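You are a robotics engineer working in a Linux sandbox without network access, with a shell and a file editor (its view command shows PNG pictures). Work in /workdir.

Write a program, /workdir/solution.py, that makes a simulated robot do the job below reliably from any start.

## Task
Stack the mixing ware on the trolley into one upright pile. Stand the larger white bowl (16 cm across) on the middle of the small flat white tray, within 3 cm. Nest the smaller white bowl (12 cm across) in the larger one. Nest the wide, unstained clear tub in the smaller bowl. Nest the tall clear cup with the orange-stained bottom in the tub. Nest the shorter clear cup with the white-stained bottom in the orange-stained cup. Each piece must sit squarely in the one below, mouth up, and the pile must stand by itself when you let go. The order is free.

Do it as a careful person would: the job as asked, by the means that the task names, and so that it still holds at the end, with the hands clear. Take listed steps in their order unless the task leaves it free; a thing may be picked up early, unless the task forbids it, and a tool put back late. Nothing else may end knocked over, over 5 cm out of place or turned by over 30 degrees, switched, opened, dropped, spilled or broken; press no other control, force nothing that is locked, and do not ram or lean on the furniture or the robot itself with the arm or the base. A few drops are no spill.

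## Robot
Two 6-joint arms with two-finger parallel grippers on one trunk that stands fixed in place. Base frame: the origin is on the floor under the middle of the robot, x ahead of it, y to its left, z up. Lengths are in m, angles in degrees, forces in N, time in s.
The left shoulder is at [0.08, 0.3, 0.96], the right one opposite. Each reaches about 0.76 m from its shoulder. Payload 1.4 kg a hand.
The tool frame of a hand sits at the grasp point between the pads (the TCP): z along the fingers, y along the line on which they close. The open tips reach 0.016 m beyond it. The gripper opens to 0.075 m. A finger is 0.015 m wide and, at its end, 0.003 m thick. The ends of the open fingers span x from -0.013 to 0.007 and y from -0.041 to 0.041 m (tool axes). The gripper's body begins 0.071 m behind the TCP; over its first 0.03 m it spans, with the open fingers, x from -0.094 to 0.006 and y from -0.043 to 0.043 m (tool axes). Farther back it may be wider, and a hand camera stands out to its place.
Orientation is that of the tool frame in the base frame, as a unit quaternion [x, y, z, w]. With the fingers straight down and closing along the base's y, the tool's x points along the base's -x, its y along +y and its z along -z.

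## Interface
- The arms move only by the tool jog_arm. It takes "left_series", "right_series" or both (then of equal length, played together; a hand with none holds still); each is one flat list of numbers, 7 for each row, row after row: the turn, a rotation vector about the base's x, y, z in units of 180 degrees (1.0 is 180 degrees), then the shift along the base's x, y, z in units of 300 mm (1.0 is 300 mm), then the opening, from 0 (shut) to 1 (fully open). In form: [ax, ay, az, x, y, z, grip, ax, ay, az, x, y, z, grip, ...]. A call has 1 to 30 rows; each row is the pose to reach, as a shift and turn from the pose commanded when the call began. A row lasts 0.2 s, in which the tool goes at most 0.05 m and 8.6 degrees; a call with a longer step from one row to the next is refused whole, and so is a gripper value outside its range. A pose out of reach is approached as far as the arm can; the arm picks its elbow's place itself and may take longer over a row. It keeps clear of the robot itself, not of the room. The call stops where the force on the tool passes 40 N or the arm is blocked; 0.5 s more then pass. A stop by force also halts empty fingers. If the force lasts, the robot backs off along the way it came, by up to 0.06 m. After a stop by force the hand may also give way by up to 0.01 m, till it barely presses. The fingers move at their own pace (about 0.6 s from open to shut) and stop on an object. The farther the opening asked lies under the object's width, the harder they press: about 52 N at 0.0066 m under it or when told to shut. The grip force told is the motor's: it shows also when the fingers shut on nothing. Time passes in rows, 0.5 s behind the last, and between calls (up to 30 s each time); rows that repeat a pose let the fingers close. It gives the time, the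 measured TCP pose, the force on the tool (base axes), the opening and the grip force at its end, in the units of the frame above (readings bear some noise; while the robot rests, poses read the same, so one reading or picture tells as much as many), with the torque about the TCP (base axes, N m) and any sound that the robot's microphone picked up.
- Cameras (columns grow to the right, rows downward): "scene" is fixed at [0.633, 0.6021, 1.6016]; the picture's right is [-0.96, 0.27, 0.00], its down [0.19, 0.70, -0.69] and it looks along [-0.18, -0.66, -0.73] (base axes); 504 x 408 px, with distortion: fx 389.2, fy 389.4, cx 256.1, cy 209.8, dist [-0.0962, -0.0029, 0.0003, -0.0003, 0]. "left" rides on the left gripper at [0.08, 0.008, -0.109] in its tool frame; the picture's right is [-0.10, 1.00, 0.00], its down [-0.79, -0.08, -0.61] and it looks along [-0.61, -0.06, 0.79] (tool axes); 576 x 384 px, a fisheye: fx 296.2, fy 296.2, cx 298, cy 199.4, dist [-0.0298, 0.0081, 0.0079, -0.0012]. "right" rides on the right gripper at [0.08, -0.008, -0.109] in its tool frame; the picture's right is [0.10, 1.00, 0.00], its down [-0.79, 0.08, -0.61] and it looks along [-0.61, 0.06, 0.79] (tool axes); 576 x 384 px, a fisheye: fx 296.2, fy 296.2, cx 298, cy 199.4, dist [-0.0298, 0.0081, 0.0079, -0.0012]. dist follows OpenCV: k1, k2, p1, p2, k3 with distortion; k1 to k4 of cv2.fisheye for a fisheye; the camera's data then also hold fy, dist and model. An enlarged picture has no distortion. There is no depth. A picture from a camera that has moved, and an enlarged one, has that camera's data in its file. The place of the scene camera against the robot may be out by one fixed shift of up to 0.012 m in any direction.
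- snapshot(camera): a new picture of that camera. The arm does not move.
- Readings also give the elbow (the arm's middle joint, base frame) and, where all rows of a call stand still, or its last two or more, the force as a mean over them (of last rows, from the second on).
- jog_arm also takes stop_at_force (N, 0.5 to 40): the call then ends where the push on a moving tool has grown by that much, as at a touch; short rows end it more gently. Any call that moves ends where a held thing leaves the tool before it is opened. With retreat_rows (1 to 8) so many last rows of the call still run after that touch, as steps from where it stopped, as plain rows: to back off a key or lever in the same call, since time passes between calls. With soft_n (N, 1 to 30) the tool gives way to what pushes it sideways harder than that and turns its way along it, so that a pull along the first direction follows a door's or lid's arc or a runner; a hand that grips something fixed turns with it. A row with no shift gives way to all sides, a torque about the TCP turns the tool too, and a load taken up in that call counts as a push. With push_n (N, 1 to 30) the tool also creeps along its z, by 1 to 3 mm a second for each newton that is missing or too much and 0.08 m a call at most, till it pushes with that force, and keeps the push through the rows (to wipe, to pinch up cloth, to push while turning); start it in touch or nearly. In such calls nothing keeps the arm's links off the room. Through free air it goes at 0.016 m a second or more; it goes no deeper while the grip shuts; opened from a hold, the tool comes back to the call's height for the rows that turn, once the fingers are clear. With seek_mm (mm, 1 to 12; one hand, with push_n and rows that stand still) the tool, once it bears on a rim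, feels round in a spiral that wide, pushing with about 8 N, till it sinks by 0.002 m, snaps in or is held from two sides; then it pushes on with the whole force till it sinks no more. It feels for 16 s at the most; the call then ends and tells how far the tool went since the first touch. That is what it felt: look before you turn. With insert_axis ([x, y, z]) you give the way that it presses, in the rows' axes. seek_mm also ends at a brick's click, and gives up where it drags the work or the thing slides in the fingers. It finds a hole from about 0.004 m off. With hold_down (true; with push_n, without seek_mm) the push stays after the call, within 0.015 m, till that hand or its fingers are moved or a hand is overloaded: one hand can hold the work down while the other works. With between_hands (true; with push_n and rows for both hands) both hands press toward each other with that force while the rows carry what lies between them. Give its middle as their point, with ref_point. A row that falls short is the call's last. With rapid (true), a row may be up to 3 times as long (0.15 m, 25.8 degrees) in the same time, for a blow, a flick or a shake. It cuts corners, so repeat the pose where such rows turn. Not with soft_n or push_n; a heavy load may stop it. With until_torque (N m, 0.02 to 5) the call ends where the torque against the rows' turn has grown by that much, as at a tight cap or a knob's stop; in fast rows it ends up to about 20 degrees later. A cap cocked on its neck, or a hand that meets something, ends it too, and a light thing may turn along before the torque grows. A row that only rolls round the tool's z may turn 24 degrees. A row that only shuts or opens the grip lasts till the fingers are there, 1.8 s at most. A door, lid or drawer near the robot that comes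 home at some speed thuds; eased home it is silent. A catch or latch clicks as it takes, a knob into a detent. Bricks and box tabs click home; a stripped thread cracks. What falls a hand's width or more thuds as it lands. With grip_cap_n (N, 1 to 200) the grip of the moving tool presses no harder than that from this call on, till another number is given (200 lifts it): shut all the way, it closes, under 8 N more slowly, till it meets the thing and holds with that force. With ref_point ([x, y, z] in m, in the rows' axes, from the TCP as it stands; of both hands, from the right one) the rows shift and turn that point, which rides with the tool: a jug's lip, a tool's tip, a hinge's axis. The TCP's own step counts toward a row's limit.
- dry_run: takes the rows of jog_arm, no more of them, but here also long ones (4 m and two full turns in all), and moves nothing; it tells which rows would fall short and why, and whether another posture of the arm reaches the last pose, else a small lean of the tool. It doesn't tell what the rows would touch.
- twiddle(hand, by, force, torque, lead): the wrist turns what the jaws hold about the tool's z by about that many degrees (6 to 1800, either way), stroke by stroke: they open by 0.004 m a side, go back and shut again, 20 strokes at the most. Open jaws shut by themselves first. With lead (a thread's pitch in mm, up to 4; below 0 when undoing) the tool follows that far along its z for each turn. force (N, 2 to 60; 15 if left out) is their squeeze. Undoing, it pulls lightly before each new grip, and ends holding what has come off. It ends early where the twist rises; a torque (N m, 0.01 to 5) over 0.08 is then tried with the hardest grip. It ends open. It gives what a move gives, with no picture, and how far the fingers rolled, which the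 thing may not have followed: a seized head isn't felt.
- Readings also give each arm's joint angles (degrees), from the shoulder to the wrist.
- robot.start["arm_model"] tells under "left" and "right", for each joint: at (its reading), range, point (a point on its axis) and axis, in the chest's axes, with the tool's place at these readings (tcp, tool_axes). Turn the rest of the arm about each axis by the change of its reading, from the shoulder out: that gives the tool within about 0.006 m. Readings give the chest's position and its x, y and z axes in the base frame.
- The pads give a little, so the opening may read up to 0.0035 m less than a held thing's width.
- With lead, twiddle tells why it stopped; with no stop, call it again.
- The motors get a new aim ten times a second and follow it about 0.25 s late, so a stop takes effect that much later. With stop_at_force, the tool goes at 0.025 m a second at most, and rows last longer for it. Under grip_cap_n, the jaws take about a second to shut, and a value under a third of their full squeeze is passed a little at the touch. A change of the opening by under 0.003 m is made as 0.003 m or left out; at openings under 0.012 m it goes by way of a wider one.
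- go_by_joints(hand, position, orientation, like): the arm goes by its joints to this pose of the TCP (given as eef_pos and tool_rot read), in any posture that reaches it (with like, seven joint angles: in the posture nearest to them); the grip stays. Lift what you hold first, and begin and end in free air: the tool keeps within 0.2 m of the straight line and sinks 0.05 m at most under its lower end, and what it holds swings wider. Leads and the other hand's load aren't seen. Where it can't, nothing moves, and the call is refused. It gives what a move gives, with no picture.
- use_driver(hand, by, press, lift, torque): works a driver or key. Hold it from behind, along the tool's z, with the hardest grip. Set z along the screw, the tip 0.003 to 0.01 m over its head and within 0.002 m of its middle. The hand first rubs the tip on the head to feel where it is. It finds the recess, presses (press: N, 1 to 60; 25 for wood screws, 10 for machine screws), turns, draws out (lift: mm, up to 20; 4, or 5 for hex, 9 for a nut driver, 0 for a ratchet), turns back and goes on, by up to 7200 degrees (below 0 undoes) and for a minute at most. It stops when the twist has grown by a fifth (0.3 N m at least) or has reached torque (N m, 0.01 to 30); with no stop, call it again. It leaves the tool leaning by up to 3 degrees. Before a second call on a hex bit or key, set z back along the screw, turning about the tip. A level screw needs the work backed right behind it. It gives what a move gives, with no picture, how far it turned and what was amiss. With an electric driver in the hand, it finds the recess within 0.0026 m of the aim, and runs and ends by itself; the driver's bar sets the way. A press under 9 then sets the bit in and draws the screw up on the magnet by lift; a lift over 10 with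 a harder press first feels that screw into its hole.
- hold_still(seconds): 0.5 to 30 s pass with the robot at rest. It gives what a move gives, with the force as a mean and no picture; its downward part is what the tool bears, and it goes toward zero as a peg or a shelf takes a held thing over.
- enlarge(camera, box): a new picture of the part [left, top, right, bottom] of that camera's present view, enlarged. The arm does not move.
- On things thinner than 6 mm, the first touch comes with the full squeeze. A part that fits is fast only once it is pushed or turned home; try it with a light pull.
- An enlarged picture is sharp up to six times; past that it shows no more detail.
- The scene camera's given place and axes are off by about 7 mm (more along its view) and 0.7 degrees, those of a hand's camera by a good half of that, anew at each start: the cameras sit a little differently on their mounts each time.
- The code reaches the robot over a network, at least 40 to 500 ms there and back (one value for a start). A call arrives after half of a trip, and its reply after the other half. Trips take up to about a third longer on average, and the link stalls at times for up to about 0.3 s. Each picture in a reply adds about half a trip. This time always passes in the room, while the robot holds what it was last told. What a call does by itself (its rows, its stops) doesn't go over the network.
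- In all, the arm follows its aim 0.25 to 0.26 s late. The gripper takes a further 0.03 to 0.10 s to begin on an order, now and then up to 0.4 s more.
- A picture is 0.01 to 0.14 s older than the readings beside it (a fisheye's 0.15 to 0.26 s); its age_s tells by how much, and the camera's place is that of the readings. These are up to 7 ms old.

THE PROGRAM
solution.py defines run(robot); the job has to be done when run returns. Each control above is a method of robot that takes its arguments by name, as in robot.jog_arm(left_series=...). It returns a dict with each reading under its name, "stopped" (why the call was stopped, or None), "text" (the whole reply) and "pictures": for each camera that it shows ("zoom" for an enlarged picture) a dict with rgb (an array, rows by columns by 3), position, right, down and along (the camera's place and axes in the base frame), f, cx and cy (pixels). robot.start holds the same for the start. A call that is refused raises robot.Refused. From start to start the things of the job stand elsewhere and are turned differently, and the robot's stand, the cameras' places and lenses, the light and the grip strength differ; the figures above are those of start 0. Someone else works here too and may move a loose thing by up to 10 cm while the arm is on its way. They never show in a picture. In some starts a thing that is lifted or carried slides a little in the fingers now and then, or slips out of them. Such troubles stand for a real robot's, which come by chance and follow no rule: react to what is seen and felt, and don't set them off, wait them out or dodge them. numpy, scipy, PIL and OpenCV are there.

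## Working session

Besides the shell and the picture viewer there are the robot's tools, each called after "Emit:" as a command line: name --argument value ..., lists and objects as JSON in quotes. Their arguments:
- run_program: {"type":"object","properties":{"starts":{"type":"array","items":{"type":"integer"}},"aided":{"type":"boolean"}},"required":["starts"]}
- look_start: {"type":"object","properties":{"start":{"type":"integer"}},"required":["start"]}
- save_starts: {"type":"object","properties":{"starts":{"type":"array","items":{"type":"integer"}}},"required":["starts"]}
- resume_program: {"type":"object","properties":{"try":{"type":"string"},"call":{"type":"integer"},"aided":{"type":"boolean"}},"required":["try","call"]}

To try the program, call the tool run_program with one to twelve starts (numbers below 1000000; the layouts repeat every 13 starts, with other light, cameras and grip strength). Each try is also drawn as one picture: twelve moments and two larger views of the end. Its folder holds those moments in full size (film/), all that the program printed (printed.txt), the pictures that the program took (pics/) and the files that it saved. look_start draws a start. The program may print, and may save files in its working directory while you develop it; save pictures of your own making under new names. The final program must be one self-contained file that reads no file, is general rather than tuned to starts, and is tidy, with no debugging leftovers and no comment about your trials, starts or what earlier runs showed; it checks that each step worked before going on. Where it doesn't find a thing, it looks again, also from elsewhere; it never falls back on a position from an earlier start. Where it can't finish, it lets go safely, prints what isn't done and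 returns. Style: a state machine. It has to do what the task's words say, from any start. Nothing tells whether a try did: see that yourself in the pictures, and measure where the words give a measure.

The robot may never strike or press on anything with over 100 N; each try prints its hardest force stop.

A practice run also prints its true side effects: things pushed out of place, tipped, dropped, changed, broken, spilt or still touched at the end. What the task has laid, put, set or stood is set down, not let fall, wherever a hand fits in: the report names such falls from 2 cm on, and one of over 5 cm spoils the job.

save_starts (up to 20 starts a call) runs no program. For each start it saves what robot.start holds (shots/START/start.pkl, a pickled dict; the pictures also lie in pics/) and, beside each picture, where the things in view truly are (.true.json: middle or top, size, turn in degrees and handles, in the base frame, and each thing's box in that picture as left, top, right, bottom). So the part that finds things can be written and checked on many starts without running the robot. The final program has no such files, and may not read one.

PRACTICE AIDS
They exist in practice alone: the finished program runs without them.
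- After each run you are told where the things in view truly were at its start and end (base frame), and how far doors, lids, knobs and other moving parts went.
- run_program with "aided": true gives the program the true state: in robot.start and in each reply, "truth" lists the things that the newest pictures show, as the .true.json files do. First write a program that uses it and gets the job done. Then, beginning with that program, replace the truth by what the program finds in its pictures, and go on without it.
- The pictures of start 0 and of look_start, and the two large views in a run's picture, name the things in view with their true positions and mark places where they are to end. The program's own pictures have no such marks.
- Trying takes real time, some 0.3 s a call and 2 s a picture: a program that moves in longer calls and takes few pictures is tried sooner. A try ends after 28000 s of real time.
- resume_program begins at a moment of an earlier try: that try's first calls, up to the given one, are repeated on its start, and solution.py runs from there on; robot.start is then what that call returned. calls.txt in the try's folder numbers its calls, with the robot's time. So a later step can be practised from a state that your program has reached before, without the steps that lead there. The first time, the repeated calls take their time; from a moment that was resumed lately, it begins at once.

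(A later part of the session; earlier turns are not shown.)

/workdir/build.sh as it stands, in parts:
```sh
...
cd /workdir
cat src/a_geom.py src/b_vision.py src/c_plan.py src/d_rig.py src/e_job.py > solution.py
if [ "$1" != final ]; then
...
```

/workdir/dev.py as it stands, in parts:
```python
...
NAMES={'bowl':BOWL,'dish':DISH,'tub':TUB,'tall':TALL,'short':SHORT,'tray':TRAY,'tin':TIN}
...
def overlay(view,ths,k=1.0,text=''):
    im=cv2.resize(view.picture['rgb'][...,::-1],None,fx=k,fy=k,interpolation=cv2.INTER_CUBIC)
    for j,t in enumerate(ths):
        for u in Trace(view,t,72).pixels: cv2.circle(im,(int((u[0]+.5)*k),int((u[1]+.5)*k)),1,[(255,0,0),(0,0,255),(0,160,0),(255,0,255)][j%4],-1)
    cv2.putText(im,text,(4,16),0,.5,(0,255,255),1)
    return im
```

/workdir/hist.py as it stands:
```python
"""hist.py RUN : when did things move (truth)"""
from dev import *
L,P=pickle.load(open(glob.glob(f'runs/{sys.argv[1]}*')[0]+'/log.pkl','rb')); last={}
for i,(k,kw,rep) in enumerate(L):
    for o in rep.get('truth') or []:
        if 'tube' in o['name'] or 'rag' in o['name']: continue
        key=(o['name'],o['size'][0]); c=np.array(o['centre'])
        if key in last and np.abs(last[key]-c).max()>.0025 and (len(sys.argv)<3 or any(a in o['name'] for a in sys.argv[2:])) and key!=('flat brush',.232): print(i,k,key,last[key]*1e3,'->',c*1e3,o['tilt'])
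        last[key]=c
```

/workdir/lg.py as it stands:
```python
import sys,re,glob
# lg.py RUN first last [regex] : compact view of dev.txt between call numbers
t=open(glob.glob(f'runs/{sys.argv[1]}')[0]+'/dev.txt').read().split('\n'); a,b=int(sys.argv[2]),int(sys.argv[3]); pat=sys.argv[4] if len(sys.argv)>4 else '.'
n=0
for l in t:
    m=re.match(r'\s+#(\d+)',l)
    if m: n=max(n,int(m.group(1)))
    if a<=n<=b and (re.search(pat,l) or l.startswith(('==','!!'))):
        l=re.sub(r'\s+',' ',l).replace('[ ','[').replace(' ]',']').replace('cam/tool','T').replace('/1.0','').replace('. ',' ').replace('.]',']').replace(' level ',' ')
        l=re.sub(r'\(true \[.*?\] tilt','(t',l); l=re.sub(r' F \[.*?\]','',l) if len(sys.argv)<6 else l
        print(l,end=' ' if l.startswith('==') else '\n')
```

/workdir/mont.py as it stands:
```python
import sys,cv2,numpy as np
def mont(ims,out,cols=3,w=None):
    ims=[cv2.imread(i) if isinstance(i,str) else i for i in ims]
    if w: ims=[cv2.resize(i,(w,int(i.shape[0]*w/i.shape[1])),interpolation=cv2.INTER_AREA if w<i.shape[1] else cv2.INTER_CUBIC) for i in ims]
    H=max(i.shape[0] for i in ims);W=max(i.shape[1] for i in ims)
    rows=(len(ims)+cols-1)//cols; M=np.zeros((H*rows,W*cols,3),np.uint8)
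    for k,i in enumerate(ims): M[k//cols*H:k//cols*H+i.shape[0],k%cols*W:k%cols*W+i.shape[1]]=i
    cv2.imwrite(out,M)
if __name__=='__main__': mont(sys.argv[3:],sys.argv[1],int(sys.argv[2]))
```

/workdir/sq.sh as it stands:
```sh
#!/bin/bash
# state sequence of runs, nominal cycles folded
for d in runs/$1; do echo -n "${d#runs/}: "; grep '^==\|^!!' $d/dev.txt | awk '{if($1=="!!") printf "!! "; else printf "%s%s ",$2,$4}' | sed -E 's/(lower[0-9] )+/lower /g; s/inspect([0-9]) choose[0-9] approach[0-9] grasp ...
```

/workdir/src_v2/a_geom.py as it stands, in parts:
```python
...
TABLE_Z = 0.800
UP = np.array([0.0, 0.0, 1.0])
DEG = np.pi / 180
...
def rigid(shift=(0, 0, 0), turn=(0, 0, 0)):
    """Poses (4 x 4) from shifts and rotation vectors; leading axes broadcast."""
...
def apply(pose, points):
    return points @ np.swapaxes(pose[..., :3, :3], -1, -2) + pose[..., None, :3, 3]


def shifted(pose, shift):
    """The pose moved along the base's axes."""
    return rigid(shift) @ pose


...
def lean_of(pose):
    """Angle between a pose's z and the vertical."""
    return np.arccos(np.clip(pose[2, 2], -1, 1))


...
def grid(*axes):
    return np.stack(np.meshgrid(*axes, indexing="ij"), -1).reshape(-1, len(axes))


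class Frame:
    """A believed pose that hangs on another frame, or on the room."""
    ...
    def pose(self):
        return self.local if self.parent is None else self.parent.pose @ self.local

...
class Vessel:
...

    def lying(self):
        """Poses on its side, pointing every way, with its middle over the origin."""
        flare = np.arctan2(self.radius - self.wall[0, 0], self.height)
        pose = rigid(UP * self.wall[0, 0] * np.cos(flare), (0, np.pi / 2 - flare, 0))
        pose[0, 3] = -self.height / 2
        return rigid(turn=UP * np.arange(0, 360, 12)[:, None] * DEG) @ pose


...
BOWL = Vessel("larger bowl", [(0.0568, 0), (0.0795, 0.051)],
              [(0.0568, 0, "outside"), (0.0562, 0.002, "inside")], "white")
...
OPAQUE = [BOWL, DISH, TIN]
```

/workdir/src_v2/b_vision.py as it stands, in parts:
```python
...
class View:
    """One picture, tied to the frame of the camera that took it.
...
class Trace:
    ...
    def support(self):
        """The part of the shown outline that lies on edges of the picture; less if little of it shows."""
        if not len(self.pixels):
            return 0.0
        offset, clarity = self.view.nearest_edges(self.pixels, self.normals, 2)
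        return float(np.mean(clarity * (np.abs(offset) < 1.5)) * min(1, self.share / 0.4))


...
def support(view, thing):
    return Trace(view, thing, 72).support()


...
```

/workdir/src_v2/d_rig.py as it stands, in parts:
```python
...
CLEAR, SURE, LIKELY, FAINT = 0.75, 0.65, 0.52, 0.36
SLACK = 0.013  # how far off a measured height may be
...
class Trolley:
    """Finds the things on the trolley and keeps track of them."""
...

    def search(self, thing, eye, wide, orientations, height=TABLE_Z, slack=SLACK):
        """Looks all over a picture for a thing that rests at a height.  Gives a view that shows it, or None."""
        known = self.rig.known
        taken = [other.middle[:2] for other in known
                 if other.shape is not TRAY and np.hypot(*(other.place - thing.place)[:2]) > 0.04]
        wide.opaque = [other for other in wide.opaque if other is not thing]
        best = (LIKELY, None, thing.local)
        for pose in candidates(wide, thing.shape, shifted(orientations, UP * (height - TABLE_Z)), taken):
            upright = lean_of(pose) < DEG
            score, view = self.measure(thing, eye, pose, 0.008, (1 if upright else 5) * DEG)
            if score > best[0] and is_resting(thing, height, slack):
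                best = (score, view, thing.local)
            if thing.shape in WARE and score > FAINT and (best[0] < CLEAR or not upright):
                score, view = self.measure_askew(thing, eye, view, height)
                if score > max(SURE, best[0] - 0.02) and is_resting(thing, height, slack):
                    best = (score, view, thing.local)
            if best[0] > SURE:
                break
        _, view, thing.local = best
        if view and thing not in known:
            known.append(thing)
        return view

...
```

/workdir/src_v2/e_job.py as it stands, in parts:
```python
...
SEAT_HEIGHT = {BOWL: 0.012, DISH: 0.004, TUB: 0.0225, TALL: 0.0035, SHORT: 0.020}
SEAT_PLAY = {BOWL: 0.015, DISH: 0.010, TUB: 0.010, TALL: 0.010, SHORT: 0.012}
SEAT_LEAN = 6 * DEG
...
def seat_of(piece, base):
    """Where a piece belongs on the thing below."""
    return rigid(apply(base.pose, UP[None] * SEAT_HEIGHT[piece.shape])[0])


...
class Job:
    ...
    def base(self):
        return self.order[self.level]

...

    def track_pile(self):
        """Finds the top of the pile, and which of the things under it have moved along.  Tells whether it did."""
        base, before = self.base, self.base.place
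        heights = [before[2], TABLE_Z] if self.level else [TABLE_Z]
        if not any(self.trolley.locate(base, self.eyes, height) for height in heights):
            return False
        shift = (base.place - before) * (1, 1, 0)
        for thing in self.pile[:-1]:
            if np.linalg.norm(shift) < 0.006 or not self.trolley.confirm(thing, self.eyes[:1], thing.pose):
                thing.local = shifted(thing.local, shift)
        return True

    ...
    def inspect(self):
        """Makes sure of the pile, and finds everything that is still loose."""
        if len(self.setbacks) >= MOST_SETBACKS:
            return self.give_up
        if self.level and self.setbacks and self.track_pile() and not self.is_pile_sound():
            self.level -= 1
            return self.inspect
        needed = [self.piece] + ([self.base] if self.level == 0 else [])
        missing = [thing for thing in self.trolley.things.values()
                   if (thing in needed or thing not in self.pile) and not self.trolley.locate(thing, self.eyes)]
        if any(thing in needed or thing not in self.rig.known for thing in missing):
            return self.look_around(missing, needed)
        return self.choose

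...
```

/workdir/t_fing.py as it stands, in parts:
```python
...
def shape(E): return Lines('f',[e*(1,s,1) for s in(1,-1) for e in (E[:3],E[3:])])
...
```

```bash
cd /workdir && python3 hist.py 012_start42 dish bowl 2>&1 | tail -7; python3 lg.py 012_start42 92 125 'fit (dish|bowl)|INJ|arm' | cut -c1-170 | head -30; cat dev.py | head -60; cat t_lie.py | head -40
```

```text
72 jog_arm ('mixing bowl', 0.16) [417.  -1. 845.] -> [416.  -3. 839.] 0
95 jog_arm ('weighing dish', 0.12) [428. 178. 823.] -> [431. 181. 825.] 4
96 jog_arm ('weighing dish', 0.12) [431. 181. 825.] -> [424. 173. 838.] 6
97 jog_arm ('weighing dish', 0.12) [424. 173. 838.] -> [428. 181. 851.] 5
100 jog_arm ('weighing dish', 0.12) [428. 181. 851.] -> [414.  67. 924.] 5
101 jog_arm ('mixing bowl', 0.16) [416.  -3. 838.] -> [419.   5. 838.] 0
101 jog_arm ('weighing dish', 0.12) [414.  67. 924.] -> [409.  32. 849.] 28
== lift 1  #98 fit dish in hand [3.9 1.6 5.4] [-0.7 4.2 2.1] dish 0.81 | dish [426 189.1 851.9] lean 5.2 (t 5 err [-2 8.1 0.9])
== carry 1 ## INJECT (1, 'carry', 0.55)
!! SETBACK carry 1 Setback('injected slip')
== recover 1 == withdraw 1 == verify 1 == inspect 1  #107 fit bowl in scene [1.4 7.7 -1.9] [0.5 -0.3 0] bowl 0.56/0.9 | bowl [415.1 12.5 835.6] lean 0.7 (t 0 err [-3.9 7.
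 #107 fit bowl in scene [-0.6 0.1 -0.6] [-0.3 -0.2 0] bowl 0.55/0.9 | bowl [414.5 12.6 835] lean 0.7 (t 0 err [-4.5 7.6 -3])
 #109 fit dish in scene [-14.1 4.2 13.2] [-0.2 -0.2 0] dish 0.14 | dish [403.9 80 947.2] lean 2.5 (t 28 err [-5.1 48 98.2])
 #109 fit dish in scene [0.9 28.6 1.7] [3.6 -1.4 0] dish 0.18 | dish [404.5 108.5 948.4] lean 2.9 (t 28 err [-4.5 76.5 99.4])
 #111 fit dish in scene [5.7 2.4 -4.7] [0 -0 0] dish 0.18 | dish [270.7 417.4 817.8] lean 0.0 (t 28 err [-138.3 385.4 -31.2])
 #111 fit dish in scene [-1.1 2.9 1] [5.7 -2.5 0] dish 0.22 | dish [269.6 420.4 818.7] lean 6.3 (t 28 err [-139.4 388.4 -30.3])
 #112 fit dish in scene [3.1 0.4 3.1] [0.2 0.3 0] dish 0.18 | dish [858.1 -99.6 825.6] lean 0.4 (t 28 err [449.1 -131.6 -23.4])
 #112 fit dish in scene [0.4 1.6 -0.8] [2.6 -0.6 0] dish 0.20 | dish [858.5 -98 824.8] lean 2.8 (t 28 err [449.5 -130 -24.2])
 #113 fit dish in scene [-11.3 23.6 -0.6] [-0.1 0.2 0] dish 0.18 | dish [828.7 -371.4 821.9] lean 0.2 (t 28 err [419.7 -403.4 -27.1])
 #113 fit dish in scene [-2.1 -0.5 -2] [1.8 -1.4 0] dish 0.21 | dish [826.6 -371.8 819.9] lean 2.1 (t 28 err [417.6 -403.8 -29.1])
 #114 fit dish in scene [-17.9 1.7 7.7] [-0 -0 0] dish 0.22 | dish [832.1 -368.3 830.2] lean 0.0 (t 28 err [423.1 -400.3 -18.8])
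 #114 fit dish in scene [-0.3 0.4 0.1] [1.1 -1.3 0] dish 0.19 | dish [831.8 -367.9 830.3] lean 1.8 (t 28 err [422.8 -399.9 -18.7])
 #115 fit dish in scene [3.2 -2.8 0.5] [-0 0.1 0] dish 0.17 | dish [833.2 -82.8 823] lean 0.1 (t 28 err [424.2 -114.8 -26])
 #115 fit dish in scene [1.5 1.6 1.3] [4.5 2.5 0] dish 0.22 | dish [834.8 -81.2 824.2] lean 5.1 (t 28 err [425.8 -113.2 -24.8])
 #117 fit dish in handZ [2 1.1 2.7] [-0.6 -0.2 0] dish 0.24 | dish [592 -413.9 825.2] lean 0.7 (t 28 err [183 -445.9 -23.8])
 #117 fit dish in handZ [1.2 1.1 -0.5] [0.3 -5.6 0] dish 0.29 | dish [593.2 -412.7 824.7] lean 5.8 (t 28 err [184.2 -444.7 -24.3])
 #118 fit dish in handZ [-4.3 -3.4 3.2] [-1.2 -0.8 0] dish 0.41 | dish [855.7 -363.4 825.7] lean 1.4 (t 28 err [446.7 -395.4 -23.3])
 #118 fit dish in handZ [-20.3 -21.1 -4.1] [-2.7 8.3 0] dish 0.40 | dish [835.5 -384.5 821.8] lean 8.5 (t 28 err [426.5 -416.5 -27.2])
 #119 fit dish in handZ [28.1 0.7 12.3] [0.7 0.5 0] dish 0.34 | dish [378.1 50.7 834.8] lean 0.9 (t 28 err [-30.9 18.7 -14.2])
 #119 fit dish in handZ [11.3 3.4 12.4] [13.4 5 0] dish 0.54/0.9 | dish [389.5 54 847.2] lean 15.2 (t 28 err [-19.5 22 -1.8])
 #120 fit dish in handZ [-9.7 -4 -3.6] [0 -0.5 0] dish 0.29 | dish [825.3 -404 818.9] lean 0.5 (t 28 err [416.3 -436 -30.1])
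 #120 fit dish in handZ [-9.8 -7.8 -1.2] [2.4 -4.4 0] dish 0.30 | dish [815.5 -411.8 817.6] lean 5.5 (t 28 err [406.5 -443.8 -31.4])
 #121 fit dish in handZ [-12.4 -13.1 13.5] [0.7 0.1 0] dish 0.30 | dish [547.6 -348.1 836] lean 0.7 (t 28 err [138.6 -380.1 -13])
 #121 fit dish in handZ [14.4 2.5 9.6] [-6.6 -3.7 0] dish 0.20 | dish [562 -345.7 845.6] lean 6.9 (t 28 err [153 -377.7 -3.4])
 #123 fit dish in handZ [-5 8.6 1.6] [-0 0.7 0] dish 0.19/0.6 | dish [435 118.6 824.1] lean 0.7 (t 28 err [26 86.6 -24.9])
 #123 fit dish in handZ [10.9 -13.9 -10.3] [22.4 5.6 0] dish 0.63/0.4 | dish [445.7 104.7 813.6] lean 23.2 (t 28 err [36.7 72.7 -35.4])
 #124 fit dish in handZ [2.6 16.1 -0.3] [0.1 0.2 0] dish 0.14 | dish [847.6 -403.9 822.2] lean 0.3 (t 28 err [438.6 -435.9 -26.8])
"""offline helpers"""
import pickle,glob,os,sys,json,time
from mont import mont
for _f in sorted(glob.glob('/workdir/src/[a-h]_*.py')):
    if 'explore' not in _f: exec(compile(open(_f).read(),_f,'exec'))
np.set_printoptions(precision=1,suppress=True,linewidth=170)
NAMES={'bowl':BOWL,'dish':DISH,'tub':TUB,'tall':TALL,'short':SHORT,'tray':TRAY,'tin':TIN}
def things(T):
    out={}
    for o in T:
        n={'mixing bowl':'bowl','weighing dish':'dish','clear tub':'tub','brush tin':'tin'}.get(o['name'])
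        if o['name']=='mixing cup': n='tall' if max(o['size'])>0.125 else 'short'
        if o['name']=='mixing tray' and o['size'][0]<0.25: n='tray'
        if n: out[n]=o
    return out
def truth_frames(T):
    return {n:Frame(rigid([*o['centre'][:2],.8],UP*o['yaw']*DEG*(n=='tray')),shape=NAMES[n]) for n,o in things(T).items()}
def tool_of(rep,h):
    return rigid(rep[h+'_eef_pos'],Rotation.from_quat(rep[h+'_tool_rot']).as_rotvec())
def overlay(view,ths,k=1.0,text=''):
    im=cv2.resize(view.picture['rgb'][...,::-1],None,fx=k,fy=k,interpolation=cv2.INTER_CUBIC)
    for j,t in enumerate(ths):
        for u in Trace(view,t,72).pixels: cv2.circle(im,(int((u[0]+.5)*k),int((u[1]+.5)*k)),1,[(255,0,0),(0,0,255),(0,160,0),(255,0,255)][j%4],-1)
    cv2.putText(im,text,(4,16),0,.5,(0,255,255),1)
    return im
"""can a lying cup be taken? map over direction of its mouth, at some places"""
from dev import *
class R: pass
def put(a,P): a.read=a.aim=P.copy(); a.tool.local=P.copy()
i=6
r=R(); r.start=pickle.load(open(f'shots/{i}/start.pkl','rb')); j=Job(r)
T=truth_frames(json.load(open(f'shots/{i}/pics/000_scene.true.json'))['things'])
for n,f in T.items(): j.trolley.things[f.shape].local=f.local; j.rig.known.append(j.trolley.things[f.shape])
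for lv,places in ((2,[(.42,-.15),(.55,-.08)]),(3,[(.658,-.048),(.55,-.15),(.42,-.15),(.72,-.2)]),(4,[(.62,.2),(.72,.2),(.45,.27)])):
    for j.level in range(lv): j.piece.local=j.seat()
    j.level=lv; keep=j.piece.local
    for a in j.rig.arms: put(a,a.home)
    for p in places:
        out=''
        for o in j.piece.shape.lying()[::2]:
            j.piece.local=shifted(o,(*p,.8))
            try: j.choose(); out+=j.arm.name[0]
            except Setback: out+='.'
        print(j.piece.shape.name[:9],p,out,'(mouth 0..360 in steps of 24)')
    j.piece.local=keep
```

```bash
cd /workdir && python3 - <<'E'
def sub(f, pairs):
    s=open(f).read()
    for a,b in pairs:
        assert s.count(a)==1,(f,a,s.count(a))
        s=s.replace(a,b)
    open(f,'w').write(s)
sub('src/a_geom.py',[("""    def lying(self):
""","""    def leaning(self):
        \"\"\"Poses aslant, every way, with its lowest point on the ground and its middle over the origin.\"\"\"
        tilt, way = grid(np.array([12, 24, 36, 48]) * DEG, np.arange(0, 360, 24) * DEG).T[..., None]
        poses = rigid(turn=tilt * np.hstack([np.cos(way), np.sin(way), 0 * way])) @ rigid(-self.middle)
        return shifted(poses, -UP * apply(poses, self.hull)[..., 2:].min(1))

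    def lying(self):
""")])
sub('src/d_rig.py',[
("    def search(self, thing, eye, wide, orientations, height=TABLE_Z, slack=SLACK):","    def search(self, thing, eye, wide, orientations, height=TABLE_Z, slack=SLACK, enough=LIKELY):"),
("        best = (LIKELY, None, thing.local)\n","        best = (enough, None, thing.local)\n"),
])
sub('src/e_job.py',[
("""    def track_pile(self):
""","""    def sight_fallen(self):
        \"\"\"Looks for the piece where it may have fallen into the pile and leans.  Tells whether it is there.\"\"\"
        piece, before, seat = self.piece, self.piece.local, self.seat()
        for eye in self.eyes:
            piece.local = seat
            view = eye.look_at([self.base], margin=0.08)
            if self.trolley.search(piece, eye, view, piece.shape.leaning(), seat[2, 3], enough=SURE):
                return True
        piece.local = before
        return False

    def track_pile(self):
"""),
("""        if any(thing in needed or thing not in self.rig.known for thing in missing):
""","""        if self.piece in missing and self.piece in self.spots and self.sight_fallen():
            missing.remove(self.piece)
        if any(thing in needed or thing not in self.rig.known for thing in missing):
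"""),
("SEAT_PLAY = {BOWL: 0.015,","SEAT_PLAY = {BOWL: 0.020,"),
])
E
cat > t_fall.py <<'E'
"""leaning search on logged scene zooms: t_fall.py RUNGLOB state level-of-piece [call]"""
from dev import *
class Rg: pass
class Ey:
    def __init__(s,v): s.v=v; s.frame=v.camera
    def look_at(s,*a,**k): return s.v
order=['tray','bowl','dish','tub','tall','short']
def trial(d,n,lv,show=None):
    log,pics=pickle.load(open(d+'/log.pkl','rb'))
    e=[p for p in pics if p[0]==n][-1]; pose={}
    for p in pics:
        if p[0]<=n: pose.update(dict(p[3]))
    fr={k:Frame(pose[k],shape=NAMES[k]) for k in order[:lv+1]}
    v=View(e[5],Frame(e[4]),[f for f in fr.values() if f.shape in OPAQUE])
    rg=Rg(); rg.known=list(fr.values()); t=Trolley(rg); pc=Frame(shape=NAMES[order[lv+1]]); base=fr[order[lv]]
    seat=seat_of(pc,base); pc.local=seat; t0=time.time()
    ok=t.search(pc,Ey(v),v,pc.shape.leaning(),seat[2,3],enough=0.3)
    print(d[5:],n,order[lv+1],'sup %.2f'%(support(v,pc) if ok else 0),'off',((pc.middle-base.place)*1e3).round(),'lean %.0f'%np.degrees(lean_of(pc.pose)),'%.1fs'%(time.time()-t0),end=' | ' if show is None else '\n')
    return overlay(v,[pc])
if __name__=='__main__':
    ims=[trial('runs/012_start42',107,1,1)]
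    import re
    for lv in (1,2,3,4):
        for d in sorted(glob.glob('runs/020*')):
            n=int(re.search(r'== verify level %d\n\s+#(\d+)'%(lv-1),open(d+'/dev.txt').read()).group(1))
            ims.append(trial(d,n,lv))
        print()
    mont(ims[:2]+ims[7::6],'v/a.png',5,w=330)
E
python3 t_fall.py | sed 's/020_start//g; s/  */ /g'
```

```text
012_start42 107 dish sup 0.99 off [-9. 28. 39.] lean 28 1.6s
116 47 dish sup 0.41 off [ 0. 30. 37.] lean 36 2.0s | 117 46 dish sup 0.44 off [ 31. -16. 31.] lean 12 1.7s | 119 49 dish sup 0.42 off [ 17. -31. 33.] lean 12 1.7s | 121 46 dish sup 0.46 off [ 24. -14. 32.] lean 14 1.8s | 122 49 dish sup 0.42 off [41. -6. 29.] lean 16 1.5s | 126 49 dish sup 0.35 off [26. 1. 30.] lean 10 1.5s | 
116 86 tub sup 0.44 off [ 25. -11. 85.] lean 33 1.4s | 117 81 tub sup 0.49 off [ 47. -26. 92.] lean 23 1.8s | 119 87 tub sup 0.37 off [ 36. -21. 88.] lean 34 1.2s | 121 84 tub sup 0.36 off [51. 2. 87.] lean 43 1.1s | 122 84 tub sup 0.51 off [ 31. -22. 82.] lean 33 1.2s | 126 86 tub sup 0.43 off [ 89. -13. 90.] lean 51 1.9s | 
116 122 tall sup 0.59 off [ 31. -21. 75.] lean 35 2.1s | 117 118 tall sup 0.52 off [ 28. -31. 73.] lean 39 2.4s | 119 118 tall sup 0.54 off [ 42. -23. 83.] lean 37 2.3s | 121 118 tall sup 0.65 off [ 72. 101. 77.] lean 29 1.9s | 122 118 tall sup 0.52 off [ 18. -98. 80.] lean 47 1.6s | 126 123 tall sup 0.52 off [51. 13. 77.] lean 37 2.0s | 
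116 167 short sup 0.55 off [-0. -5. 83.] lean 28 2.3s | 117 162 short sup 0.50 off [53. -4. 84.] lean 37 2.2s | 119 161 short sup 0.54 off [ 47. -23. 82.] lean 34 2.3s | 121 160 short sup 0.53 off [53. 9. 86.] lean 33 2.2s | 122 159 short sup 0.39 off [-1. 0. 84.] lean 39 2.1s | 126 168 short sup 0.53 off [64. -8. 80.] lean 40 2.6s | 
```

```bash
cd /workdir && python3 - <<'E'
def sub(f, pairs):
    s=open(f).read()
    for a,b in pairs:
        assert s.count(a)==1,(f,a,s.count(a))
        s=s.replace(a,b)
    open(f,'w').write(s)
sub('src/d_rig.py',[("            if best[0] > SURE:\n                break","            if best[0] > max(SURE, enough):\n                break")])
sub('src/e_job.py',[("seat[2, 3], enough=SURE):","seat[2, 3], enough=(SURE + CLEAR) / 2):")])
E
python3 mkinj.py '3:1,carry,0.55' '0:1,carry,0.6' '1:1,carry,0.65' '4:1,carry,0.55' '6:1,carry,0.5' '7:1,carry,0.6' '9:1,carry,0.7' '11:1,carry,0.62' && ./build.sh
```

```text
(no output)
```

Emit:
run_program --starts '[42,39,40,43,45,46,48,50]' --aided true

```text
start 42: the program ran to its end; ended at 275 s after 309 calls; force stops 0; side effects: none; picture: runs/022_start42/film.png
truly, at the start (base frame, m): mixing bowl middle [0.71, 0.0, 0.826], turned 90.0 degrees; mixing tray middle [0.416, -0.005, 0.806], turned 164.0 degrees; weighing dish middle [0.428, 0.178, 0.823], turned 100.0 degrees; clear tub middle [0.52, -0.18, 0.85], turned 90.0 degrees; mixing cup middle [0.66, -0.16, 0.87], turned 90.0 degrees; mixing cup middle [0.702, 0.236, 0.855], turned -94.0 degrees; flat brush middle [0.417, -0.376, 0.805], turned 94.0 degrees; flat brush middle [0.461, 0.336, 0.912], turned -96.0 degrees; paint tube middle [0.548, -0.284, 0.812], turned 173.0 degrees; flat brush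 middle [0.472, 0.338, 0.896], turned -95.0 degrees; paint tube middle [0.55, -0.364, 0.812], turned -171.0 degrees; round brush middle [0.482, 0.331, 0.906], turned -94.0 degrees; brush tin middle [0.484, 0.353, 0.862], turned 90.0 degrees; flat brush middle [0.493, 0.336, 0.898], turned -93.0 degrees; flat brush middle [0.504, 0.335, 0.905], turned -92.0 degrees; paint tube middle [0.582, -0.442, 0.812], turned -173.0 degrees
truly, at the end (base frame, m): mixing bowl middle [0.419, -0.007, 0.838], turned 97.0 degrees; mixing tray middle [0.416, -0.006, 0.806], turned 164.0 degrees; weighing dish middle [0.415, -0.005, 0.839], turned 72.0 degrees; clear tub middle [0.415, -0.005, 0.889], turned 109.0 degrees; mixing cup middle [0.418, -0.003, 0.912], turned 91.0 degrees; mixing cup middle [0.418, -0.003, 0.917], turned -125.0 degrees; flat brush middle [0.461, 0.336, 0.912], turned -96.0 degrees; flat brush middle [0.472, 0.338, 0.896], turned -95.0 degrees; round brush middle [0.482, 0.331, 0.906], turned -94.0 degrees; flat brush middle [0.493, 0.336, 0.898], turned -93.0 degrees; flat brush middle [0.504, 0.335, 0.905], turned -92.0 degrees; brush tin middle [0.484, 0.353, 0.862], turned 90.0 degrees; flat brush middle [0.417, -0.376, 0.805], turned 94.0 degrees; paint tube middle [0.548, -0.284, 0.812], turned 173.0 degrees; paint tube middle [0.55, -0.364, 0.812], turned -171.0 degrees
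SB carry 1 injected slip
twist 4
Done: the pile stands 0.2 cm from the middle of the tray.

start 39: the program ran to its end; ended at 249 s after 304 calls; force stops 0; side effects: none; picture: runs/022_start39/film.png
truly, at the start (base frame, m): mixing bowl middle [0.728, 0.017, 0.826], turned -8.0 degrees; mixing tray middle [0.458, 0.014, 0.806], turned -168.0 degrees; weighing dish middle [0.484, 0.186, 0.823], turned 174.0 degrees; clear tub middle [0.52, -0.18, 0.85], turned 90.0 degrees; mixing cup middle [0.66, -0.16, 0.87], turned 90.0 degrees; mixing cup middle [0.632, 0.289, 0.855], turned 163.0 degrees; flat brush middle [0.417, -0.376, 0.805], turned 94.0 degrees; flat brush middle [0.461, 0.336, 0.912], turned -96.0 degrees; paint tube middle [0.548, -0.284, 0.812], turned 173.0 degrees; paint tube middle [0.55, -0.364, 0.812], turned -171.0 degrees; round brush middle [0.482, 0.331, 0.906], turned -94.0 degrees; brush tin middle [0.484, 0.353, 0.862], turned 90.0 degrees; flat brush middle [0.493, 0.336, 0.898], turned -93.0 degrees; flat brush middle [0.504, 0.335, 0.905], turned -92.0 degrees; paint tube middle [0.582, -0.442, 0.812], turned -173.0 degrees; paint tube middle [0.604, -0.52, 0.812], turned 151.0 degrees
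truly, at the end (base frame, m): mixing bowl middle [0.464, 0.029, 0.838], turned -2.0 degrees; mixing tray middle [0.458, 0.014, 0.806], turned -168.0 degrees; weighing dish middle [0.465, 0.029, 0.839], turned 147.0 degrees; clear tub middle [0.464, 0.03, 0.889], turned 159.0 degrees; mixing cup middle [0.464, 0.032, 0.912], turned 110.0 degrees; mixing cup middle [0.464, 0.032, 0.917], turned 110.0 degrees; flat brush middle [0.461, 0.336, 0.912], turned -96.0 degrees; flat brush middle [0.472, 0.338, 0.896], turned -95.0 degrees; round brush middle [0.482, 0.331, 0.906], turned -94.0 degrees; flat brush middle [0.493, 0.336, 0.898], turned -93.0 degrees; flat brush middle [0.504, 0.335, 0.905], turned -92.0 degrees; brush tin middle [0.484, 0.353, 0.862], turned 90.0 degrees; flat brush middle [0.417, -0.376, 0.805], turned 94.0 degrees; paint tube middle [0.548, -0.284, 0.812], turned 173.0 degrees; paint tube middle [0.55, -0.364, 0.812], turned -171.0 degrees
SB grasp 0 the fingers do not get over the rim of the larger bowl
SB carry 1 injected slip
SB choose 1 no hand can take the smaller bowl
Done: the pile stands 1.6 cm from the middle of the tray.

start 40: the program ran to its end; ended at 239 s after 271 calls; force stops 0; side effects: none; picture: runs/022_start40/film.png
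truly, at the start (base frame, m): mixing bowl middle [0.67, 0.038, 0.826], turned 84.0 degrees; mixing tray middle [0.48, 0.0, 0.806], turned 90.0 degrees; weighing dish middle [0.47, 0.2, 0.823], turned 90.0 degrees; clear tub middle [0.47, -0.18, 0.85], turned 90.0 degrees; mixing cup middle [0.629, -0.13, 0.87], turned -31.0 degrees; mixing cup middle [0.685, 0.205, 0.855], turned -35.0 degrees; flat brush middle [0.367, -0.376, 0.805], turned 94.0 degrees; flat brush middle [0.411, 0.336, 0.912], turned -96.0 degrees; round brush middle [0.432, 0.331, 0.906], turned -94.0 degrees; flat brush middle [0.422, 0.338, 0.896], turned -95.0 degrees; paint tube middle [0.498, -0.284, 0.812], turned 173.0 degrees; flat brush middle [0.443, 0.336, 0.898], turned -93.0 degrees; flat brush middle [0.454, 0.335, 0.905], turned -92.0 degrees; paint tube middle [0.5, -0.364, 0.812], turned -171.0 degrees; brush tin middle [0.434, 0.353, 0.862], turned 90.0 degrees; paint tube middle [0.532, -0.442, 0.812], turned -173.0 degrees
truly, at the end (base frame, m): mixing bowl middle [0.481, -0.011, 0.838], turned 85.0 degrees; mixing tray middle [0.48, 0.0, 0.806], turned 90.0 degrees; weighing dish middle [0.483, -0.013, 0.839], turned 48.0 degrees; clear tub middle [0.482, -0.012, 0.889], turned 108.0 degrees; mixing cup middle [0.486, -0.012, 0.913], turned -7.0 degrees; mixing cup middle [0.486, -0.012, 0.917], turned -79.0 degrees; flat brush middle [0.411, 0.336, 0.912], turned -96.0 degrees; round brush middle [0.432, 0.331, 0.906], turned -94.0 degrees; flat brush middle [0.422, 0.338, 0.896], turned -95.0 degrees; flat brush middle [0.443, 0.336, 0.898], turned -93.0 degrees; flat brush middle [0.454, 0.335, 0.905], turned -92.0 degrees; brush tin middle [0.434, 0.353, 0.862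], turned 90.0 degrees; flat brush middle [0.367, -0.376, 0.805], turned 94.0 degrees; paint tube middle [0.498, -0.284, 0.812], turned 173.0 degrees; paint tube middle [0.5, -0.364, 0.812], turned -171.0 degrees; paint tube middle [0.532, -0.442, 0.812], turned -173.0 degrees
SB carry 1 injected slip
Done: the pile stands 0.9 cm from the middle of the tray.

start 43: the program ran to its end; ended at 170 s after 190 calls; force stops 0; side effects: none; picture: runs/022_start43/film.png
truly, at the start (base frame, m): mixing bowl middle [0.633, 0.056, 0.826], turned 162.0 degrees; mixing tray middle [0.36, 0.069, 0.806], turned -162.0 degrees; weighing dish middle [0.42, 0.25, 0.823], turned 90.0 degrees; clear tub middle [0.42, -0.13, 0.85], turned 90.0 degrees; mixing cup middle [0.56, -0.11, 0.87], turned 90.0 degrees; mixing cup middle [0.649, 0.309, 0.855], turned -129.0 degrees; paint tube middle [0.45, -0.314, 0.812], turned -171.0 degrees; paint tube middle [0.448, -0.234, 0.812], turned 173.0 degrees; flat brush middle [0.317, -0.326, 0.805], turned 94.0 degrees; flat brush middle [0.404, 0.385, 0.905], turned -92.0 degrees; flat brush middle [0.393, 0.386, 0.898], turned -93.0 degrees; paint tube middle [0.482, -0.392, 0.812], turned -173.0 degrees; round brush middle [0.382, 0.381, 0.906], turned -94.0 degrees; brush tin middle [0.384, 0.403, 0.862], turned 90.0 degrees; flat brush middle [0.361, 0.386, 0.912], turned -96.0 degrees; paint tube middle [0.504, -0.47, 0.812], turned 151.0 degrees
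truly, at the end (base frame, m): mixing bowl middle [0.35, 0.071, 0.838], turned 175.0 degrees; mixing tray middle [0.36, 0.069, 0.806], turned -162.0 degrees; weighing dish middle [0.351, 0.071, 0.839], turned 73.0 degrees; clear tub middle [0.42, -0.13, 0.85], turned 90.0 degrees; mixing cup middle [0.56, -0.11, 0.87], turned 90.0 degrees; mixing cup middle [0.649, 0.309, 0.855], turned -129.0 degrees; flat brush middle [0.361, 0.386, 0.912], turned -96.0 degrees; round brush middle [0.382, 0.381, 0.906], turned -94.0 degrees; flat brush middle [0.372, 0.388, 0.896], turned -95.0 degrees; flat brush middle [0.393, 0.386, 0.898], turned -93.0 degrees; flat brush middle [0.404, 0.385, 0.905], turned -92.0 degrees; brush tin middle [0.384, 0.403, 0.862], turned 90.0 degrees; flat brush middle [0.317, -0.326, 0.805], turned 94.0 degrees; paint tube middle [0.45, -0.314, 0.812], turned -171.0 degrees; paint tube middle [0.448, -0.234, 0.812], turned 173.0 degrees; paint tube middle [0.482, -0.392, 0.812], turned -173.0 degrees
SB carry 1 injected slip
SB choose 1 no hand can take the smaller bowl
SB choose 1 no hand can take the smaller bowl
SB choose 1 no hand can take the smaller bowl
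SB choose 1 no hand can take the smaller bowl
SB choose 1 no hand can take the smaller bowl
SB choose 1 no hand can take the smaller bowl
Stopped: no hand can take the smaller bowl.
Not done: the smaller bowl does not sit in its place on the larger bowl.
Not done: the clear tub does not sit in its place on the smaller bowl.
Not done: the orange-stained cup does not sit in its place on the clear tub.
Not done: the white-stained cup does not sit in its place on the orange-stained cup.

start 45: the program ran to its end; ended at 276 s after 291 calls; force stops 0; side effects: none; picture: runs/022_start45/film.png
truly, at the start (base frame, m): mixing bowl middle [0.721, 0.092, 0.826], turned 124.0 degrees; mixing tray middle [0.463, 0.095, 0.806], turned -2.0 degrees; weighing dish middle [0.47, 0.25, 0.823], turned 90.0 degrees; clear tub middle [0.47, -0.13, 0.85], turned 90.0 degrees; mixing cup middle [0.61, -0.11, 0.87], turned 90.0 degrees; mixing cup middle [0.726, 0.266, 0.855], turned -168.0 degrees; flat brush middle [0.367, -0.326, 0.805], turned 94.0 degrees; paint tube middle [0.5, -0.314, 0.812], turned -171.0 degrees; flat brush middle [0.411, 0.386, 0.912], turned -96.0 degrees; paint tube middle [0.498, -0.234, 0.812], turned 173.0 degrees; flat brush middle [0.422, 0.388, 0.896], turned -95.0 degrees; round brush middle [0.432, 0.381, 0.906], turned -94.0 degrees; flat brush middle [0.443, 0.386, 0.898], turned -93.0 degrees; brush tin middle [0.434, 0.403, 0.862], turned 90.0 degrees; flat brush middle [0.454, 0.385, 0.905], turned -92.0 degrees; paint tube middle [0.532, -0.392, 0.812], turned -173.0 degrees
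truly, at the end (base frame, m): mixing bowl middle [0.466, 0.087, 0.838], turned 171.0 degrees; mixing tray middle [0.463, 0.095, 0.806], turned -2.0 degrees; weighing dish middle [0.466, 0.086, 0.839], turned 84.0 degrees; clear tub middle [0.466, 0.086, 0.889], turned 78.0 degrees; mixing cup middle [0.467, 0.084, 0.912], turned 85.0 degrees; mixing cup middle [0.466, 0.084, 0.917], turned -167.0 degrees; flat brush middle [0.411, 0.386, 0.912], turned -96.0 degrees; round brush middle [0.432, 0.381, 0.906], turned -94.0 degrees; flat brush middle [0.422, 0.388, 0.896], turned -95.0 degrees; flat brush middle [0.443, 0.386, 0.898], turned -93.0 degrees; flat brush middle [0.454, 0.385, 0.905], turned -92.0 degrees; brush tin middle [0.434, 0.403, 0.862], turned 90.0 degrees; flat brush middle [0.367, -0.326, 0.805], turned 94.0 degrees; paint tube middle [0.498, -0.234, 0.812], turned 173.0 degrees; paint tube middle [0.5, -0.314, 0.812], turned -171.0 degrees; paint tube middle [0.532, -0.392, 0.812], turned -173.0 degrees
SB carry 1 injected slip
follow_pile 1
SB approach 3 the orange-stained cup is not where it was
Done: the pile stands 0.7 cm from the middle of the tray.

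start 46: the program ran to its end; ended at 252 s after 256 calls; force stops 0; side effects: none; picture: runs/022_start46/film.png
truly, at the start (base frame, m): mixing bowl middle [0.734, 0.033, 0.826], turned -85.0 degrees; mixing tray middle [0.494, 0.016, 0.806], turned -163.0 degrees; weighing dish middle [0.52, 0.2, 0.823], turned 90.0 degrees; clear tub middle [0.52, -0.18, 0.85], turned 90.0 degrees; mixing cup middle [0.66, -0.16, 0.87], turned 90.0 degrees; mixing cup middle [0.705, 0.218, 0.855], turned -113.0 degrees; flat brush middle [0.417, -0.376, 0.805], turned 94.0 degrees; flat brush middle [0.461, 0.336, 0.912], turned -96.0 degrees; paint tube middle [0.548, -0.284, 0.812], turned 173.0 degrees; flat brush middle [0.472, 0.338, 0.896], turned -95.0 degrees; paint tube middle [0.55, -0.364, 0.812], turned -171.0 degrees; round brush middle [0.482, 0.331, 0.906], turned -94.0 degrees; brush tin middle [0.484, 0.353, 0.862], turned 90.0 degrees; flat brush middle [0.493, 0.336, 0.898], turned -93.0 degrees; flat brush middle [0.504, 0.335, 0.905], turned -92.0 degrees; paint tube middle [0.582, -0.442, 0.812], turned -173.0 degrees
truly, at the end (base frame, m): mixing bowl middle [0.495, -0.006, 0.838], turned -84.0 degrees; mixing tray middle [0.494, 0.016, 0.806], turned -163.0 degrees; weighing dish middle [0.497, -0.004, 0.839], turned 94.0 degrees; clear tub middle [0.496, -0.004, 0.889], turned 109.0 degrees; mixing cup middle [0.498, 0.002, 0.913], turned 113.0 degrees; mixing cup middle [0.498, 0.002, 0.917], turned -139.0 degrees; flat brush middle [0.461, 0.336, 0.912], turned -96.0 degrees; flat brush middle [0.472, 0.338, 0.896], turned -95.0 degrees; round brush middle [0.482, 0.331, 0.906], turned -94.0 degrees; flat brush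 middle [0.493, 0.336, 0.898], turned -93.0 degrees; flat brush middle [0.504, 0.335, 0.905], turned -92.0 degrees; brush tin middle [0.484, 0.353, 0.862], turned 90.0 degrees; flat brush middle [0.417, -0.376, 0.805], turned 94.0 degrees; paint tube middle [0.548, -0.284, 0.812], turned 173.0 degrees; paint tube middle [0.55, -0.364, 0.812], turned -171.0 degrees
SB carry 1 injected slip
twist 4
Done: the pile stands 2.2 cm from the middle of the tray.

start 48: the program ran to its end; ended at 201 s after 214 calls; force stops 0; side effects: none; picture: runs/022_start48/film.png
truly, at the start (base frame, m): mixing bowl middle [0.684, 0.07, 0.826], turned -86.0 degrees; mixing tray middle [0.444, 0.074, 0.806], turned -92.0 degrees; weighing dish middle [0.47, 0.25, 0.823], turned 90.0 degrees; clear tub middle [0.47, -0.13, 0.85], turned 90.0 degrees; mixing cup middle [0.614, -0.077, 0.87], turned 88.0 degrees; mixing cup middle [0.637, 0.26, 0.855], turned -59.0 degrees; flat brush middle [0.367, -0.326, 0.805], turned 94.0 degrees; paint tube middle [0.5, -0.314, 0.812], turned -171.0 degrees; flat brush middle [0.412, 0.387, 0.91], turned -94.0 degrees; paint tube middle [0.498, -0.234, 0.812], turned 173.0 degrees; flat brush middle [0.423, 0.388, 0.896], turned -95.0 degrees; round brush middle [0.433, 0.381, 0.906], turned -94.0 degrees; flat brush middle [0.444, 0.386, 0.898], turned -93.0 degrees; brush tin middle [0.434, 0.403, 0.862], turned 91.0 degrees; flat brush middle [0.455, 0.385, 0.905], turned -91.0 degrees; paint tube middle [0.532, -0.392, 0.812], turned -173.0 degrees
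truly, at the end (base frame, m): mixing bowl middle [0.443, 0.078, 0.838], turned -81.0 degrees; mixing tray middle [0.444, 0.074, 0.806], turned -92.0 degrees; weighing dish middle [0.444, 0.084, 0.839], turned 74.0 degrees; clear tub middle [0.444, 0.085, 0.889], turned 90.0 degrees; mixing cup middle [0.445, 0.085, 0.912], turned 87.0 degrees; mixing cup middle [0.445, 0.085, 0.917], turned -93.0 degrees; flat brush middle [0.412, 0.387, 0.91], turned -94.0 degrees; round brush middle [0.433, 0.381, 0.906], turned -94.0 degrees; flat brush middle [0.423, 0.388, 0.896], turned -95.0 degrees; flat brush middle [0.444, 0.386, 0.898], turned -93.0 degrees; flat brush middle [0.455, 0.385, 0.905], turned -91.0 degrees; flat brush middle [0.367, -0.326, 0.805], turned 94.0 degrees; brush tin middle [0.434, 0.403, 0.862], turned 91.0 degrees; paint tube middle [0.5, -0.314, 0.812], turned -171.0 degrees; paint tube middle [0.498, -0.234, 0.812], turned 173.0 degrees; paint tube middle [0.532, -0.392, 0.812], turned -173.0 degrees
SB carry 1 injected slip
SB approach 3 the orange-stained cup is not where it was
Done: the pile stands 0.3 cm from the middle of the tray.

start 50: the program ran to its end; ended at 236 s after 262 calls; force stops 0; side effects: none; picture: runs/022_start50/film.png
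truly, at the start (base frame, m): mixing bowl middle [0.714, 0.017, 0.826], turned 95.0 degrees; mixing tray middle [0.486, 0.008, 0.806], turned 23.0 degrees; weighing dish middle [0.536, 0.194, 0.823], turned -90.0 degrees; clear tub middle [0.52, -0.18, 0.85], turned 90.0 degrees; mixing cup middle [0.66, -0.16, 0.87], turned 90.0 degrees; mixing cup middle [0.725, 0.188, 0.855], turned -110.0 degrees; flat brush middle [0.417, -0.376, 0.805], turned 94.0 degrees; flat brush middle [0.461, 0.336, 0.912], turned -96.0 degrees; paint tube middle [0.548, -0.284, 0.812], turned 173.0 degrees; flat brush middle [0.472, 0.338, 0.896], turned -95.0 degrees; paint tube middle [0.55, -0.364, 0.812], turned -171.0 degrees; round brush middle [0.482, 0.331, 0.906], turned -94.0 degrees; brush tin middle [0.484, 0.353, 0.862], turned 90.0 degrees; flat brush middle [0.493, 0.336, 0.898], turned -93.0 degrees; flat brush middle [0.504, 0.335, 0.905], turned -92.0 degrees; paint tube middle [0.582, -0.442, 0.812], turned -173.0 degrees
truly, at the end (base frame, m): mixing bowl middle [0.483, -0.017, 0.838], turned 112.0 degrees; mixing tray middle [0.486, 0.008, 0.806], turned 23.0 degrees; weighing dish middle [0.487, -0.016, 0.839], turned -87.0 degrees; clear tub middle [0.487, -0.016, 0.889], turned 110.0 degrees; mixing cup middle [0.49, -0.013, 0.912], turned 114.0 degrees; mixing cup middle [0.49, -0.013, 0.917], turned -138.0 degrees; flat brush middle [0.461, 0.336, 0.912], turned -96.0 degrees; flat brush middle [0.472, 0.338, 0.896], turned -95.0 degrees; round brush middle [0.482, 0.331, 0.906], turned -94.0 degrees; flat brush middle [0.493, 0.336, 0.898], turned -93.0 degrees; flat brush middle [0.504, 0.335, 0.905], turned -92.0 degrees; brush tin middle [0.484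, 0.353, 0.862], turned 90.0 degrees; flat brush middle [0.417, -0.376, 0.805], turned 94.0 degrees; paint tube middle [0.548, -0.284, 0.812], turned 173.0 degrees; paint tube middle [0.55, -0.364, 0.812], turned -171.0 degrees
SB carry 1 injected slip
follow_pile 1
twist 4
Done: the pile stands 2.5 cm from the middle of the tray.
```

```bash
cd /workdir && ./sq.sh '022*' | sed -E 's/approach([0-9]) grasp[0-9] lift[0-9] carry[0-9]/AGLC\1/g; s/recover[0-9] withdraw[0-9]/rw/g' | cut -c1-300; for s in 43 46 50 45; do echo "-- $s"; python3 hist.py 022_start$s dish bowl 2>&1 | sed -E "s/jog_arm \('[a-z]+ ([a-z]+)', [0-9.]+\)/\1/; s/\.//g; s/ +/ /g; s/\[[ 0-9-]+\] -> //" | awk '$1>55' | head -22 | tr '\n' ';'; echo; done
```

```text
022_start39:  inspect0 choose0 approach0 grasp0 !! rw . inspect1 choose1 AGLC1 !! rw verify1 inspect1 choose1 !! rw . . . . finish5 
022_start40:  . inspect1 choose1 AGLC1 !! rw verify1 . . . . finish5 
022_start42:  . inspect1 choose1 AGLC1 !! rw verify1 inspect1 . . . . inspect4 choose4 AGLC4 align4 lower release4 twist4 lower release4 withdraw4 verify4 finish5 
022_start43:  . inspect1 choose1 AGLC1 !! rw verify1 inspect1 . . inspect1 choose1 !! rw inspect1 choose1 !! rw inspect1 choose1 !! rw inspect1 choose1 !! rw inspect1 choose1 !! rw inspect1 choose1 !! rw inspect1 give_up1 
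022_start45:  . inspect1 choose1 AGLC1 !! rw verify1 inspect1 . inspect1 choose1 AGLC1 align1 follow_pile1 carry1 align1 lower release1 withdraw1 verify1 . inspect3 choose3 approach3 !! rw . . finish5 
022_start46:  . inspect1 choose1 AGLC1 !! rw verify1 . . . inspect4 choose4 AGLC4 align4 lower release4 twist4 lower release4 withdraw4 verify4 finish5 
022_start48:  . inspect1 choose1 AGLC1 !! rw verify1 . inspect3 choose3 approach3 !! rw . . finish5 
022_start50:  . inspect1 choose1 AGLC1 !! rw verify1 inspect1 choose1 AGLC1 align1 follow_pile1 carry1 align1 lower release1 withdraw1 verify1 . . inspect4 choose4 AGLC4 align4 lower release4 twist4 lower release4 withdraw4 verify4 finish5 
-- 43
66 dish [410 252 842] 6;67 dish [418 249 852] 4;70 dish [379 142 935] 2;71 bowl [358 48 838] 0;71 dish [357 182 824] 1;94 bowl [355 50 839] 1;95 bowl [352 46 848] 3;96 bowl [354 50 861] 1;99 bowl [357 63 852] 2;99 dish [357 186 823] 0;103 bowl [360 67 851] 0;103 dish [357 190 823] 0;107 bowl [362 68 845] 1;107 dish [357 193 823] 0;108 bowl [362 66 841] 1;109 bowl [361 66 838] 0;126 dish [360 194 824] 3;127 dish [345 199 836] 7;128 bowl [363 61 838] 0;128 dish [357 196 850] 5;131 dish [357 76 903] 2;135 dish [363 66 901] 0;
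-- 46
63 dish [505 205 830] 7;64 dish [519 199 850] 4;67 dish [500 88 931] 3;68 bowl [499 -2 838] 0;68 dish [471 130 823] 0;92 dish [460 121 827] 7;93 dish [468 131 847] 5;96 dish [495 -5 901] 3;100 dish [498 -2 896] 1;104 dish [501 0 863] 1;108 dish [500 -3 848] 0;112 dish [501 -2 840] 0;118 bowl [495 -6 838] 0;118 dish [497 -4 839] 0;
-- 50
64 dish [521 198 826] 6;65 dish [534 193 849] 4;68 dish [501 79 930] 2;69 bowl [488 -12 838] 0;69 dish [474 124 823] 0;92 bowl [488 -16 838] 0;92 dish [466 114 829] 6;93 dish [474 124 847] 4;96 dish [483 -12 900] 3;101 dish [480 -16 897] 3;105 dish [487 -17 898] 0;109 dish [488 -16 863] 1;113 dish [490 -16 839] 0;119 bowl [483 -17 838] 0;119 dish [487 -16 839] 0;
-- 45
63 dish [473 250 825] 3;64 dish [454 253 832] 8;65 dish [468 250 850] 5;68 dish [476 172 927] 4;69 bowl [456 49 838] 0;69 dish [461 183 830] 18;100 bowl [453 45 840] 2;101 bowl [449 40 847] 2;102 bowl [452 45 857] 2;105 bowl [460 86 860] 2;105 dish [464 206 823] 0;109 bowl [467 97 858] 1;109 dish [467 218 823] 0;110 bowl [465 95 852] 1;114 bowl [464 94 839] 1;114 dish [468 223 823] 0;136 dish [471 223 825] 4;137 dish [456 227 832] 8;138 bowl [466 87 838] 0;138 dish [468 224 852] 5;141 dish [465 103 907] 2;147 dish [457 94 901] 3;
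```

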